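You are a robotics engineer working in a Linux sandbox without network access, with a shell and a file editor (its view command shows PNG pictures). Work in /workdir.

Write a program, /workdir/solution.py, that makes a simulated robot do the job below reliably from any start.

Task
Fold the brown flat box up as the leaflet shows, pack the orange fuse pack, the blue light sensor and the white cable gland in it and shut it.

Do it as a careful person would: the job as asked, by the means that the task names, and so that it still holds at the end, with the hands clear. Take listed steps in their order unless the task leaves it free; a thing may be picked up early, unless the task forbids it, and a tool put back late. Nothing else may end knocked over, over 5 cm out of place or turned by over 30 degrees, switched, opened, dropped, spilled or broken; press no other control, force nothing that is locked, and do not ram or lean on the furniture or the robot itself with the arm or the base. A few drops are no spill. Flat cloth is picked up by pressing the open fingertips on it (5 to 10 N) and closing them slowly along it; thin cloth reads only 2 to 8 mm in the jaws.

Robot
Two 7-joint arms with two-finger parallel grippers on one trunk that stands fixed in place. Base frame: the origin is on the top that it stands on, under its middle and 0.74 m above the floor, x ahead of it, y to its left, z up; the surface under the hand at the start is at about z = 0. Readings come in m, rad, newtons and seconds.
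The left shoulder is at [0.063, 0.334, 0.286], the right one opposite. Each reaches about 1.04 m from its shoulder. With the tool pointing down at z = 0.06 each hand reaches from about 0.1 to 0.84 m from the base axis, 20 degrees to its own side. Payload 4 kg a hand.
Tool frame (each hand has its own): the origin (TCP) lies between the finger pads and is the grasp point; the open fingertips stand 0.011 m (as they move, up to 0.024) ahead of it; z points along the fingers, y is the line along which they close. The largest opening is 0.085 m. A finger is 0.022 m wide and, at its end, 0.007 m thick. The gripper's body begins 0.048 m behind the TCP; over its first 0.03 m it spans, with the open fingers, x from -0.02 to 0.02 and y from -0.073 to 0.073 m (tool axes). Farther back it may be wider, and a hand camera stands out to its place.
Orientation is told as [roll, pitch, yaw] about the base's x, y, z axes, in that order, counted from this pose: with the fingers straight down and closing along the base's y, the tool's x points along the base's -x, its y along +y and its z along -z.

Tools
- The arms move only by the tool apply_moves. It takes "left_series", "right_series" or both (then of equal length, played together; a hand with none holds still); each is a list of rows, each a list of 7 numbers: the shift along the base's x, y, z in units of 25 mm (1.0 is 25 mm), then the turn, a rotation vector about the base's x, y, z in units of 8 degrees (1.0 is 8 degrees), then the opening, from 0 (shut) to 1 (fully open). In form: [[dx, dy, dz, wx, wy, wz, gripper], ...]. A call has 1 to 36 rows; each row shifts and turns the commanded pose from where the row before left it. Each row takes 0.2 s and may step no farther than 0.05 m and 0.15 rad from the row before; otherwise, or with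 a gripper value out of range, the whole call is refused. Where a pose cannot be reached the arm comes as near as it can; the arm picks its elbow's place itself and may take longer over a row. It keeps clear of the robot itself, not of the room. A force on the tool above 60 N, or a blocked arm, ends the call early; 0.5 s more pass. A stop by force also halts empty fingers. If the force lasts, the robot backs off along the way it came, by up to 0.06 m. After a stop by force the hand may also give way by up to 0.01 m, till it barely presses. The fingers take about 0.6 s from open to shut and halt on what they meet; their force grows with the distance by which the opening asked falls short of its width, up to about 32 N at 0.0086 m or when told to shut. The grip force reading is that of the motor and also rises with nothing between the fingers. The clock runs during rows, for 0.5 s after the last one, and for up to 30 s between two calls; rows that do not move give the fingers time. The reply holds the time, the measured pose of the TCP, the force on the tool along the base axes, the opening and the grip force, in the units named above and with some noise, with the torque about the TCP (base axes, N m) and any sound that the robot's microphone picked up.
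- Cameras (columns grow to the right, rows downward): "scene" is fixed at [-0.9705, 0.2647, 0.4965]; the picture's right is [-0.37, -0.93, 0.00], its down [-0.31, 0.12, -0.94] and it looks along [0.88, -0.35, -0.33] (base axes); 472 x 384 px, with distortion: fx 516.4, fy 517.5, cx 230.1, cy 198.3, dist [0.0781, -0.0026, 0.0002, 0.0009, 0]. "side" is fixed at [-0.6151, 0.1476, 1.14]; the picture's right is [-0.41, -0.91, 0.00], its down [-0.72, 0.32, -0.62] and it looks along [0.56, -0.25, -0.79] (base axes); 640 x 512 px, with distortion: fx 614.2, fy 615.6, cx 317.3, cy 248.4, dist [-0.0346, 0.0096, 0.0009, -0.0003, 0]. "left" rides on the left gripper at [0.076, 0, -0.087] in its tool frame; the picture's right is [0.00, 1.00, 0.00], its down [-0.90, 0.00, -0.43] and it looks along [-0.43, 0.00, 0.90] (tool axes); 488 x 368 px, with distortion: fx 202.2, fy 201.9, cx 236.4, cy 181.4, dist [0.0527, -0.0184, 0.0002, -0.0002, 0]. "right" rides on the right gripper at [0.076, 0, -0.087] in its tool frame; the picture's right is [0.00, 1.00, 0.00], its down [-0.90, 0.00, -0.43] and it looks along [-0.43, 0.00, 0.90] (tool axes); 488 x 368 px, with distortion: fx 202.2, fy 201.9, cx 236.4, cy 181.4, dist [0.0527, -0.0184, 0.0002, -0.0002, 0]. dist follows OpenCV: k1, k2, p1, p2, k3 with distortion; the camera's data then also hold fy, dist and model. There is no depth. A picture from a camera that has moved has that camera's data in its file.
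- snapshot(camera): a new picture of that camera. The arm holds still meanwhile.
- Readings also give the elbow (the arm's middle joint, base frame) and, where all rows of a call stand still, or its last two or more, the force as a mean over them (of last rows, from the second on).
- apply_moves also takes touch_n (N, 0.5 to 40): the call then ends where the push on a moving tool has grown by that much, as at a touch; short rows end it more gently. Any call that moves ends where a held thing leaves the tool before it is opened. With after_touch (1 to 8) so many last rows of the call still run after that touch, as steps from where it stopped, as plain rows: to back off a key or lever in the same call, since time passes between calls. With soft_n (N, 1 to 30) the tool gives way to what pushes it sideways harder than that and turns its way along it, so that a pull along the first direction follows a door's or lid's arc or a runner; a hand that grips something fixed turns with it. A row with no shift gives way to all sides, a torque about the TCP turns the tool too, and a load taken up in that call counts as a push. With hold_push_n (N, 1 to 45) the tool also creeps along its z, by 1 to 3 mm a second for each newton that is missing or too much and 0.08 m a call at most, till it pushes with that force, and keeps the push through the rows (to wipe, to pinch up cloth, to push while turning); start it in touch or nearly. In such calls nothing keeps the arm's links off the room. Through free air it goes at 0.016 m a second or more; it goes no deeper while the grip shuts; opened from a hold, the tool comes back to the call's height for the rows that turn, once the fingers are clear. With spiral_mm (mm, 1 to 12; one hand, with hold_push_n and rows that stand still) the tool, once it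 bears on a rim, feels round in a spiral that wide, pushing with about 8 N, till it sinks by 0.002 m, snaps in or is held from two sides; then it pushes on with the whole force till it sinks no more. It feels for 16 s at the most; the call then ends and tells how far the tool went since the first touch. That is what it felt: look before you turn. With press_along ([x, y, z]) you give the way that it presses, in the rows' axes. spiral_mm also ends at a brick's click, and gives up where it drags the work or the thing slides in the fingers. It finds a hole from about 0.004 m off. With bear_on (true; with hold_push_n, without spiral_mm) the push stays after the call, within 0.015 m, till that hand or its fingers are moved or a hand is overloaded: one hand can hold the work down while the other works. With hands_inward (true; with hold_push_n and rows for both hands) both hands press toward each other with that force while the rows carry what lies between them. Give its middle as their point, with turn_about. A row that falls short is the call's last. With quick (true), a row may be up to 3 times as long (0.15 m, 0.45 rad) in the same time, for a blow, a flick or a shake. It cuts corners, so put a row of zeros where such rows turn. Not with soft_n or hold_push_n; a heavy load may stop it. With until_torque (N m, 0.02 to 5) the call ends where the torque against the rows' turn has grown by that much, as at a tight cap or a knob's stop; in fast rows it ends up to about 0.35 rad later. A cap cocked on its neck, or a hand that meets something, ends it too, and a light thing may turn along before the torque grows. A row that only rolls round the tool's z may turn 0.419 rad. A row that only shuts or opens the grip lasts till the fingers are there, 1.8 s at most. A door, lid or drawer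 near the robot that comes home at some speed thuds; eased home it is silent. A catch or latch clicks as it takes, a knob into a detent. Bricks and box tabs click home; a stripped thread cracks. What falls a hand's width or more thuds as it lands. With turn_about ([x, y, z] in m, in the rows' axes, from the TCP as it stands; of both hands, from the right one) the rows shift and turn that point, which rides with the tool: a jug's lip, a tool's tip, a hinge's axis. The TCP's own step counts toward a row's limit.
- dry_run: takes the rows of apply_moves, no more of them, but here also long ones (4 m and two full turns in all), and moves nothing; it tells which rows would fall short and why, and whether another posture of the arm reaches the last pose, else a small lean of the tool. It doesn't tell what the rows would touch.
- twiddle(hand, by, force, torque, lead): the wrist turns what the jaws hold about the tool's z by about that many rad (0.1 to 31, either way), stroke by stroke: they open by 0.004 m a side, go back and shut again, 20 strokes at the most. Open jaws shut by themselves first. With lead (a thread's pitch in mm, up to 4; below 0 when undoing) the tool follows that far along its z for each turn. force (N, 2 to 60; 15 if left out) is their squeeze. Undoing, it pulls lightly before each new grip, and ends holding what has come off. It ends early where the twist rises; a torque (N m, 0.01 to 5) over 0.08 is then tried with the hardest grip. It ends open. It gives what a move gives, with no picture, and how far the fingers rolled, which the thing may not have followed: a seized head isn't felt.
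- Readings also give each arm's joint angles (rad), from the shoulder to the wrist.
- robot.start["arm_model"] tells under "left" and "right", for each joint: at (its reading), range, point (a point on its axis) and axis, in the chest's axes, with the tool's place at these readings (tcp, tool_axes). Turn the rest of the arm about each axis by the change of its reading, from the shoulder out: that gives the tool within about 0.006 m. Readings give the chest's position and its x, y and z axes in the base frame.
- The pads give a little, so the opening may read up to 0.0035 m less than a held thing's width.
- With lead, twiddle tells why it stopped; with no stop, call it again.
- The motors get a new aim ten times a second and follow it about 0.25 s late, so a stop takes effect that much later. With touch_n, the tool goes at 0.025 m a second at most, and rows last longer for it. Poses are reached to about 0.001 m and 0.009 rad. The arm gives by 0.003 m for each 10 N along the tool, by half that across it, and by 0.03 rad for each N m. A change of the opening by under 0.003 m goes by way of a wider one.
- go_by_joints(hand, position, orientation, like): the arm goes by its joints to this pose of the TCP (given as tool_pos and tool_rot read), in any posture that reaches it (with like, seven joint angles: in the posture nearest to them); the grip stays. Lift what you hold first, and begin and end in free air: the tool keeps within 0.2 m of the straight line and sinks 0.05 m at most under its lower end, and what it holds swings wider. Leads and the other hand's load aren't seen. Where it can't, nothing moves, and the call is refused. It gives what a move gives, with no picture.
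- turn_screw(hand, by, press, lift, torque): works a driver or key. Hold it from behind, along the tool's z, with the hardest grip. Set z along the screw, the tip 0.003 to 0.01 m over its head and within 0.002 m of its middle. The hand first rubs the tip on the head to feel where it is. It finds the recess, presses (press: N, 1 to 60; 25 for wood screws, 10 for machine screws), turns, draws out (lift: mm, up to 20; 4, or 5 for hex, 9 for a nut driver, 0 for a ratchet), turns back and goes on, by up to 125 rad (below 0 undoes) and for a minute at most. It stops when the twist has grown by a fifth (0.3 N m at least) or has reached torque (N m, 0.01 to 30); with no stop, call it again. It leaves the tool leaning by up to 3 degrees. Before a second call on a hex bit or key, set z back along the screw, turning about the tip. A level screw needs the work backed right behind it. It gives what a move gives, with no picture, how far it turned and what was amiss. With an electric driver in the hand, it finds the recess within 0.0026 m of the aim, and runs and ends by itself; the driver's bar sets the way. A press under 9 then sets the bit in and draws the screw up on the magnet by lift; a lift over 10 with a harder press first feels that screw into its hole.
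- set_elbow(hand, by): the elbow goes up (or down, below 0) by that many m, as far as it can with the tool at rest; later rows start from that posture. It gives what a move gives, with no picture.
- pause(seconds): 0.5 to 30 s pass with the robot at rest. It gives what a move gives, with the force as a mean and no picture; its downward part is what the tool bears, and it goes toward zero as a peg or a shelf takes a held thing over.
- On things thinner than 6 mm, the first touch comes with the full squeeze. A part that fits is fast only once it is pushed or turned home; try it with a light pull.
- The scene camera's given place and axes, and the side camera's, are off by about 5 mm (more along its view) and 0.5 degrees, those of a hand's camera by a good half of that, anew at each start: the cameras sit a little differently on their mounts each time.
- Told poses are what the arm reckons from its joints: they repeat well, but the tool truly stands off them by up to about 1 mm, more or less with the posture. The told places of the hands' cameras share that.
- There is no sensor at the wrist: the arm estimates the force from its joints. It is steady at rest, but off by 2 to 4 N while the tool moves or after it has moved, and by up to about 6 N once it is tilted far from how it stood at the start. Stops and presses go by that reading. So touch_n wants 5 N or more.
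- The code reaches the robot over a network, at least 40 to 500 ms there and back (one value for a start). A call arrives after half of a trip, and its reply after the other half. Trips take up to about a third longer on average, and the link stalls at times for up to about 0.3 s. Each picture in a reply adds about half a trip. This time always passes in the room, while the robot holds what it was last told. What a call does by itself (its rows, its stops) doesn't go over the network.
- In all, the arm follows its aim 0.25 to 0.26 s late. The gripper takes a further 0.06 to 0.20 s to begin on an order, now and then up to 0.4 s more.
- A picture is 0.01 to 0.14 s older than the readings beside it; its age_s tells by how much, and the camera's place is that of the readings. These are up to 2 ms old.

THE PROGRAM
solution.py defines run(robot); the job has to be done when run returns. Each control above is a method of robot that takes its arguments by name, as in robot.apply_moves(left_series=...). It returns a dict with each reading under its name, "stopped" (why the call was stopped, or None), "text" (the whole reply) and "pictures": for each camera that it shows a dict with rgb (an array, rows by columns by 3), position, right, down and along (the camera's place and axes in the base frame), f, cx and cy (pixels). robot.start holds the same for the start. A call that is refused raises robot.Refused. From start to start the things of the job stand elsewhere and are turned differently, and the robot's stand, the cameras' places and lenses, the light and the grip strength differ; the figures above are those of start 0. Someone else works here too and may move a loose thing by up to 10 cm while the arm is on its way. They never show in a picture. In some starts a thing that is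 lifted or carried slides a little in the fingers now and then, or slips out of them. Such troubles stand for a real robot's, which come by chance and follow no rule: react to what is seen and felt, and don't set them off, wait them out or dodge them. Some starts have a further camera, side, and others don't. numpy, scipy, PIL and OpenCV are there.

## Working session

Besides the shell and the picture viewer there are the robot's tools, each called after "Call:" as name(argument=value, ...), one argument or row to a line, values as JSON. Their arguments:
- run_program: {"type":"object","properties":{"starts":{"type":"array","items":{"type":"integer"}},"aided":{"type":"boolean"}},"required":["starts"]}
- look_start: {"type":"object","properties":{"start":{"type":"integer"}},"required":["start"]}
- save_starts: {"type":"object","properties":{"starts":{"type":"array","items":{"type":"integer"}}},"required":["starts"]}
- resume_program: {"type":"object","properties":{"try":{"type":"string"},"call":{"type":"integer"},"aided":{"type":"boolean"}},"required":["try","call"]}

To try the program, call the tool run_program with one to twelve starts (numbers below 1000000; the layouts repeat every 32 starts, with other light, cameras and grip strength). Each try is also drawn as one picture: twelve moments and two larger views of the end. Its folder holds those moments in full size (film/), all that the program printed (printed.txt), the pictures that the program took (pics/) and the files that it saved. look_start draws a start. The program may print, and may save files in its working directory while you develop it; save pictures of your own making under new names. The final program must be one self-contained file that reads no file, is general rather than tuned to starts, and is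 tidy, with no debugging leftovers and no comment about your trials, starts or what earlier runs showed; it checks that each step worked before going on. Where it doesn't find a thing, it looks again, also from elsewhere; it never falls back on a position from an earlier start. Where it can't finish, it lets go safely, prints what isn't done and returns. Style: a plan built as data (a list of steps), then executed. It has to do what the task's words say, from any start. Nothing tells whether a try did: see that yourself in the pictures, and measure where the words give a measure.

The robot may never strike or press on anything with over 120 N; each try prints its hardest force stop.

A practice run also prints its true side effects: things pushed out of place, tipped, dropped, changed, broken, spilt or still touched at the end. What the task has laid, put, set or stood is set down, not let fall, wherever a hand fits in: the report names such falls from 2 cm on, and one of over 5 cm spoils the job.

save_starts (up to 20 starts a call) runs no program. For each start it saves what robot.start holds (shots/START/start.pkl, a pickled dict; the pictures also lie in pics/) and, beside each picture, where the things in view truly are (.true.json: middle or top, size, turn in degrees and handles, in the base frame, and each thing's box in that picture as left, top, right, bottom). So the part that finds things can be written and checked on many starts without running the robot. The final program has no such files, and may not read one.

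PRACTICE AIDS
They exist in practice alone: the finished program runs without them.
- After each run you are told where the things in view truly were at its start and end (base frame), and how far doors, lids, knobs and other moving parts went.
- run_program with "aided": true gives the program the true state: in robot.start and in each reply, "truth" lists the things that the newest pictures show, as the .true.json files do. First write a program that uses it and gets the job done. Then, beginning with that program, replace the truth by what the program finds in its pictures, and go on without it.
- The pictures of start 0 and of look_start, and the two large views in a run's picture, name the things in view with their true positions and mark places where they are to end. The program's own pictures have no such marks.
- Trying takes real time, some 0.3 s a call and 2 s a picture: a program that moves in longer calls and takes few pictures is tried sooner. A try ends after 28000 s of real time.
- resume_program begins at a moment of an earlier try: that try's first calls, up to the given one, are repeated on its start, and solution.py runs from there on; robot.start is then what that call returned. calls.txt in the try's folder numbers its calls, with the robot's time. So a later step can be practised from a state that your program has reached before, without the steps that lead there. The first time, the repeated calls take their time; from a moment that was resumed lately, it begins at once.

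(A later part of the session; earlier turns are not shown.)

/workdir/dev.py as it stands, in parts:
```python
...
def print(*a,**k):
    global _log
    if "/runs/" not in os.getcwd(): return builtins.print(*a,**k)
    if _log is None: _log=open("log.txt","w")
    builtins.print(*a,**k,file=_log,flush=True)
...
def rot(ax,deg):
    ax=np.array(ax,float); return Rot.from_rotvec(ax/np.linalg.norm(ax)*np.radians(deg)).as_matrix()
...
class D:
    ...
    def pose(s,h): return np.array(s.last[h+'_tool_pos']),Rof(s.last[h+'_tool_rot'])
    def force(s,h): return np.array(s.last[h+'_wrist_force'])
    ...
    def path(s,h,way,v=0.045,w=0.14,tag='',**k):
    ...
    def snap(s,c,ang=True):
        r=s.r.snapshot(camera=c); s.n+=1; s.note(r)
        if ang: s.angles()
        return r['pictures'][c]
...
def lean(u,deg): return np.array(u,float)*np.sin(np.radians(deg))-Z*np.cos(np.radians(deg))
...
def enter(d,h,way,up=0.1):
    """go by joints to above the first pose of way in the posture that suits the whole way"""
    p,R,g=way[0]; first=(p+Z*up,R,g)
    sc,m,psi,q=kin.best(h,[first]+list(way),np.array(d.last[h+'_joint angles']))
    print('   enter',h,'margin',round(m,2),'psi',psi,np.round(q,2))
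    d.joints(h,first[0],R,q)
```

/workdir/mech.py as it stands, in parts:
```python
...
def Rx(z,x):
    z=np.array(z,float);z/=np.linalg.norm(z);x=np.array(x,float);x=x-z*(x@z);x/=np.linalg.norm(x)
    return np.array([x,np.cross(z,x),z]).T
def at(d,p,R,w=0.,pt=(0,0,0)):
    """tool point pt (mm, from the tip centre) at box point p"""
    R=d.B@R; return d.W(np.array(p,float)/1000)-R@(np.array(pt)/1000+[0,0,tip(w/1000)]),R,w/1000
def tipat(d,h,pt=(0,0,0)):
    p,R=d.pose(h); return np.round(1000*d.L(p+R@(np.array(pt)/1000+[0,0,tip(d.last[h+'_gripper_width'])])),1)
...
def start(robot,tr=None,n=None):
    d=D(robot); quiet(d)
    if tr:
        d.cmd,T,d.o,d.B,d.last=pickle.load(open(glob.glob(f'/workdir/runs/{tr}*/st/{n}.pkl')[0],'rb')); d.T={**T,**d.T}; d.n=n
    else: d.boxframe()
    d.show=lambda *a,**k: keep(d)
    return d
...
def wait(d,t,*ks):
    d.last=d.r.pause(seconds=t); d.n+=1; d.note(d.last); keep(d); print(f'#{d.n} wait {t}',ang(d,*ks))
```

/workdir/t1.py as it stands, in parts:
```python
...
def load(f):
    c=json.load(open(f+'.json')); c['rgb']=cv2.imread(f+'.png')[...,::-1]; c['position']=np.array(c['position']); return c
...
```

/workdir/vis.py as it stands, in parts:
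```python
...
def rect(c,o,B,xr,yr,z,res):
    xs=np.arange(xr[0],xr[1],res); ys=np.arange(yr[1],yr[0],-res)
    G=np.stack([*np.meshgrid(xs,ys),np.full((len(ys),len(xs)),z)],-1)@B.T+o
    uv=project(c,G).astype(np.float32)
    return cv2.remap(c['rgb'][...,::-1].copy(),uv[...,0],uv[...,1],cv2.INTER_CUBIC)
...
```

View /workdir/pics/all0.png

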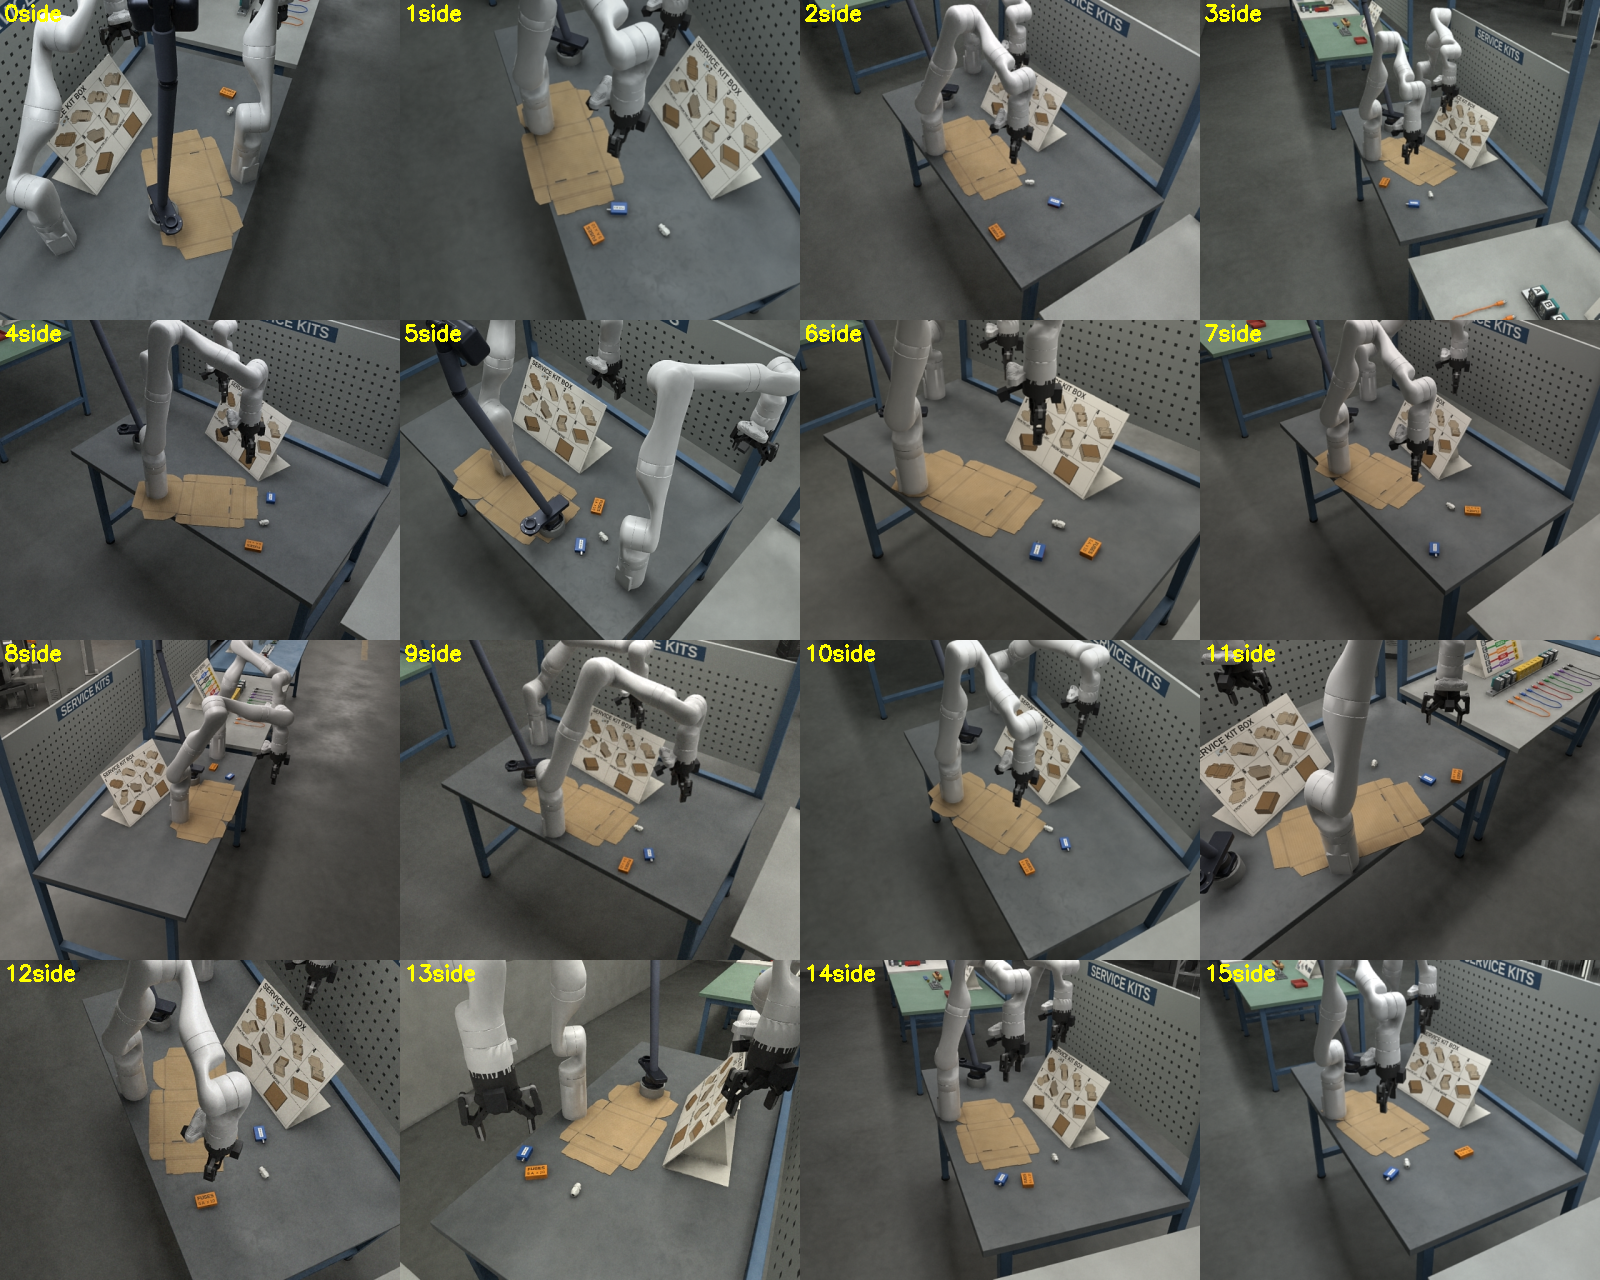

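View /workdir/pics/all1.png

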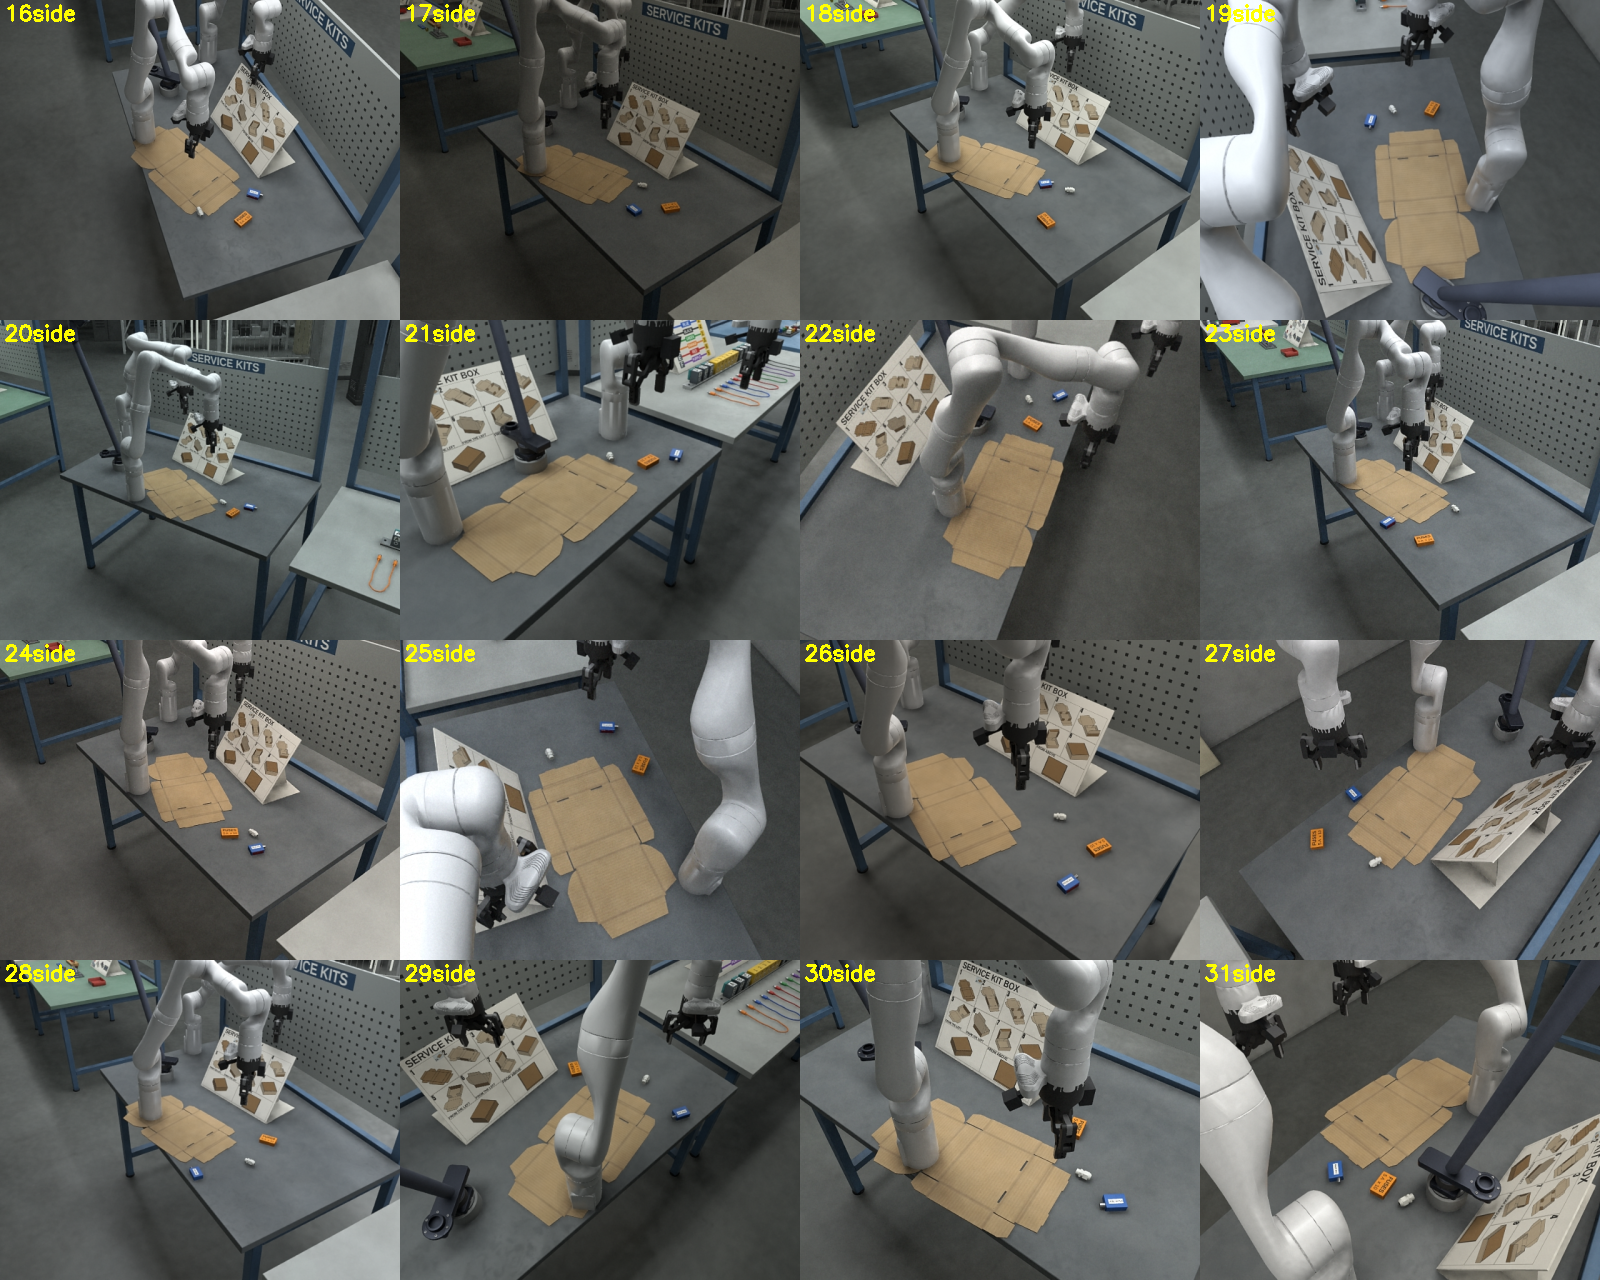

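```bash
cd /workdir; python3 - <<'E'
import cv2,numpy as np,os,pickle
for s in range(32):
    d=pickle.load(open(f'shots/{s}/start.pkl','rb'))
    print(s,list(d['pictures']),np.round(d['left_tool_pos'],2),d['left_tool_rot'],np.round(d['right_tool_pos'],2),d['right_tool_rot'],np.round(d['pictures']['scene']['position'],2),np.round(d['chest position'],3))
ims=[]
for s in (1,5,8,13,17,20):
    for c in ('scene','left','right'):
        im=cv2.resize(cv2.imread(f'shots/{s}/pics/000_{c}.png'),(400,300),interpolation=cv2.INTER_AREA); cv2.putText(im,f'{s}{c}',(4,20),0,0.7,(0,255,255),2); ims.append(im)
cv2.imwrite('pics/s.png',np.vstack([np.hstack(ims[3*i:3*i+3]) for i in range(6)]))
E
```

```text
0 ['scene', 'right', 'left', 'side'] [ 0.54 -0.07  0.3 ] [0.0, 0.0, 0.0] [ 0.44 -0.61  0.29] [0.0, 0.0, 0.0] [-0.97  0.26  0.5 ] [-0.    -0.     0.286]
1 ['scene', 'right', 'left', 'side'] [ 0.38 -0.01  0.24] [0.0, 0.0, 0.002] [ 0.42 -0.47  0.32] [0.0, 0.0, 0.002] [ 0.48 -1.18  0.48] [-0.     0.     0.286]
2 ['scene', 'right', 'left', 'side'] [ 0.37 -0.05  0.25] [0.0, -0.002, 0.002] [ 0.47 -0.55  0.28] [0.0, 0.0, 0.0] [ 0.38 -1.34  0.37] [-0.     0.     0.286]
3 ['scene', 'right', 'left', 'side'] [ 0.37 -0.05  0.25] [0.002, 0.0, 0.002] [ 0.42 -0.59  0.25] [0.0, 0.0, 0.0] [ 0.99 -1.23  0.54] [-0.     0.     0.286]
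4 ['scene', 'right', 'left', 'side'] [ 0.38 -0.02  0.27] [0.002, 0.0, 0.0] [ 0.4  -0.49  0.32] [0.0, 0.0, 0.002] [ 0.24 -1.23  0.49] [-0.     0.     0.286]
5 ['scene', 'right', 'left', 'side'] [0.44 0.14 0.28] [0.0, 0.002, -0.002] [ 0.51 -0.4   0.3 ] [0.0, -0.002, 0.0] [-0.59 -0.66  0.42] [ 0.    -0.     0.286]
6 ['scene', 'right', 'left', 'side'] [ 0.38 -0.01  0.26] [0.0, 0.0, 0.0] [ 0.43 -0.53  0.34] [0.0, 0.0, 0.0] [ 0.46 -1.26  0.3 ] [-0.     0.     0.286]
7 ['scene', 'right', 'left', 'side'] [ 0.54 -0.05  0.3 ] [0.0, 0.0, 0.0] [ 0.43 -0.62  0.26] [0.0, 0.0, 0.0] [ 0.53 -1.28  0.44] [ 0.    -0.     0.286]
8 ['scene', 'right', 'left', 'side'] [0.42 0.19 0.29] [-0.002, 0.0, 0.0] [ 0.5  -0.22  0.28] [0.002, -0.003, 0.0] [ 0.31 -1.27  0.67] [-0.     0.     0.286]
9 ['scene', 'right', 'left', 'side'] [ 0.45 -0.08  0.32] [0.002, 0.002, 0.0] [ 0.48 -0.53  0.31] [0.002, -0.002, -0.003] [-0.05 -1.86  0.59] [-0.     0.     0.286]
10 ['scene', 'right', 'left', 'side'] [ 0.54 -0.07  0.31] [0.0, 0.0, 0.0] [ 0.4  -0.48  0.29] [0.0, 0.0, 0.0] [ 0.58 -1.46  0.66] [-0.     0.     0.286]
11 ['scene', 'right', 'left', 'side'] [ 0.37 -0.04  0.34] [-0.002, 0.0, 0.0] [ 0.42 -0.62  0.26] [0.0, 0.0, 0.002] [ 0.98 -0.99  0.54] [ 0.    -0.     0.286]
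12 ['scene', 'right', 'left', 'side'] [ 0.54 -0.01  0.33] [0.0, 0.0, 0.0] [ 0.46 -0.59  0.25] [0.0, 0.0, 0.002] [ 0.93 -1.41  0.55] [0.    0.    0.286]
13 ['scene', 'right', 'left', 'side'] [ 0.54 -0.03  0.32] [0.0, -0.002, 0.002] [ 0.47 -0.53  0.3 ] [0.002, 0.0, 0.0] [ 0.73 -0.97  0.38] [0.    0.    0.286]
14 ['scene', 'right', 'left', 'side'] [ 0.45 -0.08  0.33] [-0.002, -0.002, 0.0] [ 0.43 -0.46  0.34] [0.0, 0.0, 0.0] [ 0.41 -1.18  0.47] [0.    0.    0.286]
15 ['scene', 'right', 'left', 'side'] [ 0.37 -0.05  0.32] [-0.002, 0.0, 0.0] [ 0.4  -0.62  0.29] [0.0, 0.0, 0.0] [ 0.85 -1.    0.34] [0.    0.    0.286]
16 ['scene', 'right', 'left', 'side'] [ 0.46 -0.02  0.28] [0.0, 0.0, 0.0] [ 0.42 -0.52  0.3 ] [0.0, 0.0, 0.0] [ 0.75 -1.13  0.52] [0.    0.    0.286]
17 ['scene', 'right', 'left', 'side'] [ 0.37 -0.07  0.34] [-0.002, 0.0, 0.002] [ 0.38 -0.47  0.33] [0.0, 0.0, 0.0] [ 0.45 -1.25  0.31] [-0.    -0.     0.286]
18 ['scene', 'right', 'left', 'side'] [ 0.54 -0.02  0.33] [0.0, 0.0, 0.002] [ 0.44 -0.55  0.3 ] [0.0, 0.0, 0.0] [ 0.64 -1.17  0.56] [-0.     0.     0.286]
19 ['scene', 'right', 'left', 'side'] [ 0.45 -0.08  0.34] [0.0, 0.0, 0.0] [ 0.41 -0.46  0.31] [0.0, 0.0, 0.0] [ 1.1  -1.2   0.46] [0.    0.    0.286]
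20 ['scene', 'right', 'left', 'side'] [ 0.38 -0.03  0.34] [-0.002, 0.0, 0.0] [ 0.42 -0.46  0.32] [-0.002, -0.002, 0.0] [ 0.5  -1.48  0.63] [-0.     0.     0.286]
21 ['scene', 'right', 'left', 'side'] [0.45 0.46 0.26] [0.0, 0.0, 0.0] [0.37 0.04 0.33] [0.0, 0.0, 0.0] [0.85 1.11 0.49] [-0.     0.     0.286]
22 ['scene', 'right', 'left', 'side'] [0.53 0.27 0.25] [0.0, 0.0, 0.0] [ 0.42 -0.18  0.29] [0.0, 0.001, 0.0] [0.86 0.57 0.32] [-0.     0.     0.286]
23 ['scene', 'right', 'left', 'side'] [ 0.37 -0.06  0.27] [0.0, 0.0, -0.002] [ 0.41 -0.63  0.31] [0.0, 0.0, 0.0] [ 0.36 -1.26  0.32] [-0.    -0.     0.286]
24 ['scene', 'right', 'left', 'side'] [ 0.45 -0.08  0.34] [0.0, 0.0, 0.002] [ 0.39 -0.49  0.32] [0.0, -0.002, 0.0] [ 0.34 -1.55  0.47] [-0.     0.     0.286]
25 ['scene', 'right', 'left', 'side'] [ 0.37 -0.05  0.26] [0.0, 0.0, 0.0] [ 0.47 -0.6   0.26] [0.0, 0.0, 0.0] [ 0.31 -1.28  0.39] [-0.    -0.     0.286]
26 ['scene', 'right', 'left', 'side'] [ 0.54 -0.04  0.31] [0.002, -0.002, -0.002] [ 0.4  -0.6   0.34] [0.002, 0.002, 0.0] [ 0.81 -1.43  0.51] [-0.     0.     0.286]
27 ['scene', 'right', 'left', 'side'] [ 0.38 -0.03  0.25] [0.0, 0.0, 0.002] [ 0.41 -0.58  0.3 ] [0.0, 0.0, 0.002] [ 0.53 -1.25  0.44] [0.    0.    0.286]
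28 ['scene', 'right', 'left', 'side'] [ 0.54 -0.05  0.31] [0.0, -0.002, -0.002] [ 0.5  -0.55  0.3 ] [0.0, 0.0, 0.002] [ 0.96 -1.4   0.37] [-0.     0.     0.286]
29 ['scene', 'right', 'left', 'side'] [ 0.38 -0.02  0.26] [0.0, 0.0, 0.0] [ 0.45 -0.6   0.23] [0.0, 0.0, 0.0] [ 0.45 -1.14  0.4 ] [-0.    -0.     0.286]
30 ['scene', 'right', 'left', 'side'] [ 0.37 -0.04  0.33] [-0.002, 0.0, 0.002] [ 0.34 -0.52  0.26] [0.002, 0.0, 0.0] [ 0.45 -1.48  0.61] [-0.    -0.     0.286]
31 ['scene', 'right', 'left', 'side'] [0.45 0.1  0.26] [0.0, 0.0, 0.0] [ 0.48 -0.26  0.24] [0.0, 0.0, -0.002] [0.96 0.77 0.35] [ 0.    -0.     0.286]
```

View /workdir/pics/s.png

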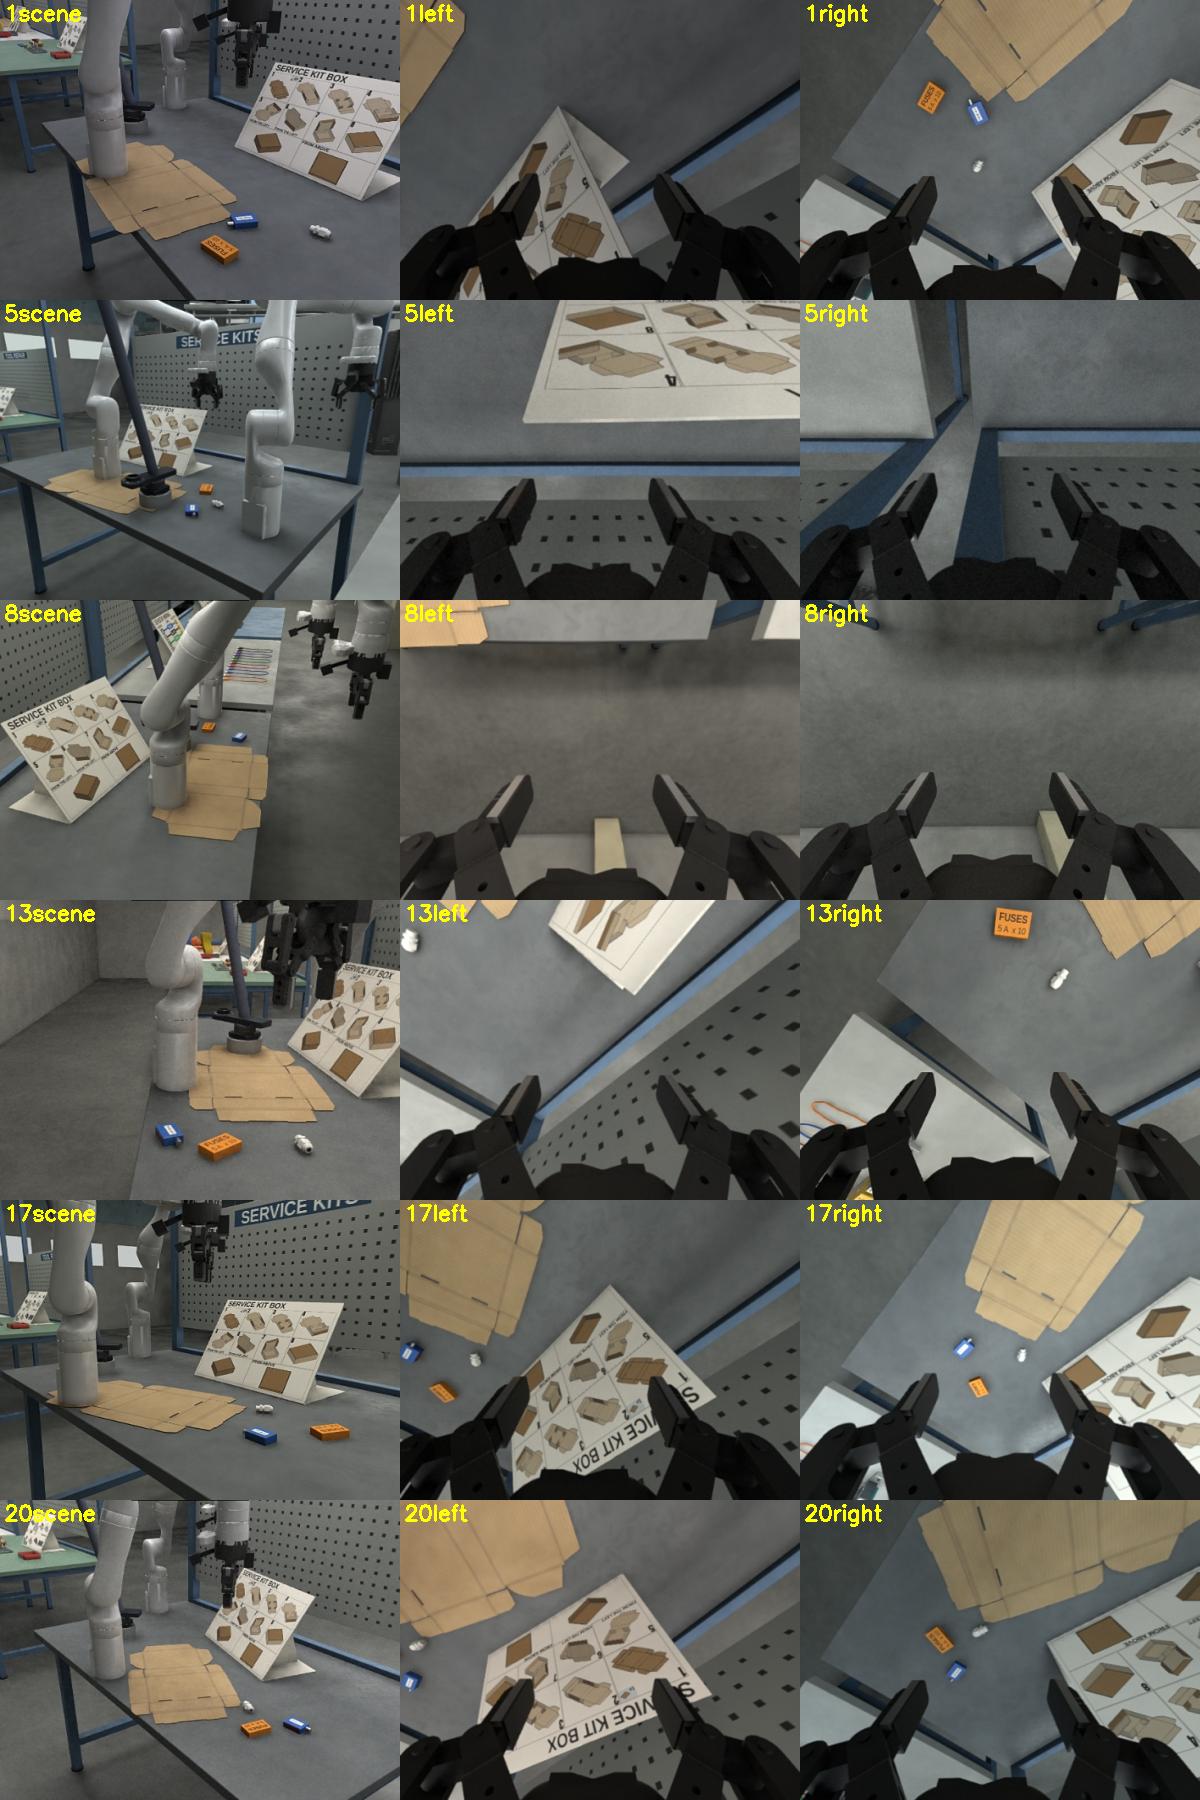

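```bash
cd /workdir; python3 - <<'E'
from vis import *
ims=[]
for s in (2,3,5,8,9,13,20,22):
    d=pickle.load(open(f'shots/{s}/start.pkl','rb'))
    yaw={5:90,8:90,22:90}.get(s,-45)
    xr=(-0.9,1.3) if yaw==-45 else (-1.2,1.0); yr=(-0.6,0.6)
    im=rect(d['pictures']['side'],np.zeros(3),rot(Z,yaw),xr,yr,0,0.003)
    for x in np.arange(-1.2,1.3,0.1):
        for y in np.arange(-0.6,0.6,0.1):
            cv2.drawMarker(im,(int(round((x-xr[0])/0.003)),int(round((yr[1]-y)/0.003))),(0,255,255) if abs(x)<1e-6 or abs(y)<1e-6 else (255,0,0),0,3)
    cv2.putText(im,str(s),(4,20),0,0.7,(0,255,255),2); ims.append(im[:400,:733])
cv2.imwrite('pics/s.png',np.vstack([np.hstack(ims[2*i:2*i+2]) for i in range(4)]))
E
```

```text
(no output)
```

View /workdir/pics/s.png

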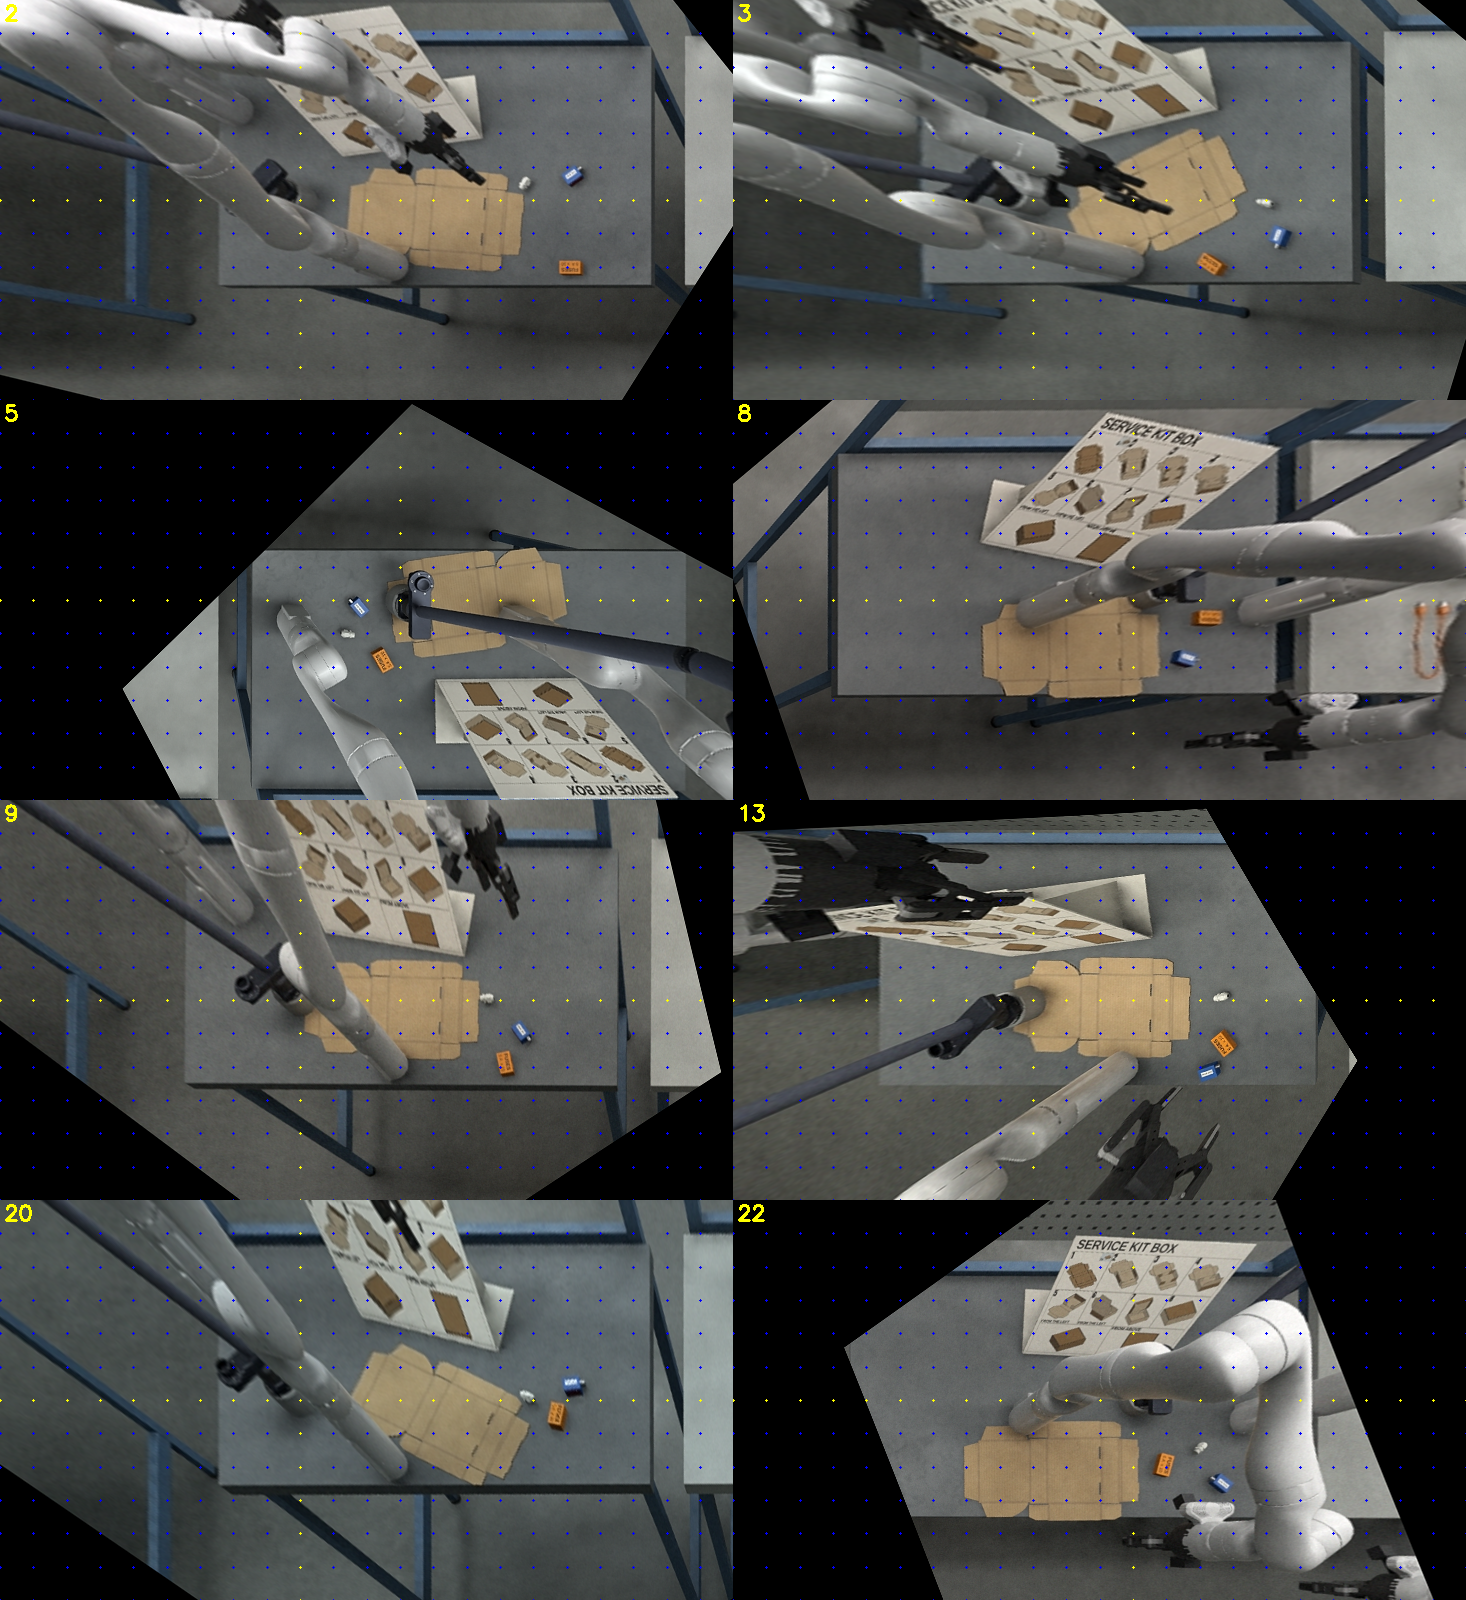

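```bash
cd /workdir; cat > solution.py <<'E'
import sys; sys.path.insert(0,'/workdir')
from stages import *
class Log:
    def __init__(s,r): s.r=r; s.start=r.start; s.Refused=r.Refused; s.rec=[]
    def __getattr__(s,n):
        def f(**k):
            o=getattr(s.r,n)(**k); s.rec.append((n,k,{a:b for a,b in o.items() if a not in('pictures','truth')})); pickle.dump(s.rec,open('rec.pkl','wb')); return o
        return f
def run(robot):
    robot=Log(robot); d=start(robot); h='right'; t0=time.time()
    R=Rx(lean(Y,10),-Y)
    d.path(h,[at(d,(0,-20,150),R)]); d.snap(h,0); d.path(h,[at(d,(0,-20,8),R)])
    def box(): b=d.T['box']; return np.r_[1000*d.L(b['centre'])[:2],b['yaw']]
    for F,v in ((4,0.01),(10,0.01),(25,0.01),(10,0.003),(10,0.03)):
        for sg in (1,-1):
            d.go(h,d.cmd[h][0],hold_push_n=F); d.cmd[h][0]=d.pose(h)[0] if 0 else d.cmd[h][0]
            b0=box(); p0=tipat(d,h); d.go(h,d.cmd[h][0]+d.B@[0,sg*0.04,0],v=v,hold_push_n=F)
            print(F,v,'finger',tipat(d,h)-p0,'z',tipat(d,h)[2],'box',box()-b0,d.B.T@d.force(h),d.last['clock'])
    print(d.last['text'])
    d.go(h,d.pose(h)[0]+[0,0,0.05]); print('after lift',tipat(d,h),d.cmd[h][0]-d.pose(h)[0]); d.cmd[h][0]=d.pose(h)[0]
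    R=Rx(-Z,-Y)
    d.path(h,[at(d,(0,-30,30),R,85),at(d,(0,-30,6),R,85)])
    d.go(h,d.cmd[h][0],hold_push_n=8)
    for sg in (1,-1):
        b0=box(); p0=tipat(d,h); d.go(h,d.cmd[h][0]+d.B@[0,sg*0.04,0],v=0.01,hold_push_n=8); print('open',tipat(d,h)-p0,box()-b0,d.force(h))
    for sg in (1,-1):
        b0=box(); d.go(h,d.cmd[h][0],rot(Z,sg*30)@d.cmd[h][1],w=0.07,hold_push_n=8); print('twist',box()-b0,d.force(h))
    d.go(h,d.pose(h)[0]+[0,0,0.1]); d.cmd[h][0]=d.pose(h)[0]
    d.path(h,[at(d,(-50,-200,150),Rx(lean(Y,20),-Y),0)])
    g='left'; u=np.array([.5,1,0]);u/=np.linalg.norm(u); R=Rx(lean(-u,35),u)
    hw=[at(d,(30,35,z),R) for z in (80,8)]
    enter(d,g,hw,0.1); d.path(g,hw); F0=d.force(g)
    d.go(g,d.cmd[g][0],hold_push_n=27,bear_on=True,press_along=[0,0,-1]); print(d.last['text']); print('bear',tipat(d,g),d.force(g)-F0,F0)
    d.go(h,d.cmd[h][0]+[0,0,-0.05]); print('other moved',tipat(d,g),d.force(g)-F0)
    d.go(h,d.cmd[h][0]+[0,0,-0.11],touch_n=6); print(d.last['stopped'],'other touched',tipat(d,g),d.force(g)-F0)
    d.go(h,d.cmd[h][0]+[0,0,0.05]); print('other up',tipat(d,g),d.force(g)-F0)
    wait(d,3); print('paused',tipat(d,g),d.force(g)-F0)
    p=d.pose(g)[0]; d.cmd[g][0]=p; d.go(g,p+[0,0,0.05]); print('lift',d.pose(g)[0]-p)
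    print('wall',time.time()-t0,d.last['clock'])
E
```

```text
(no output)
```

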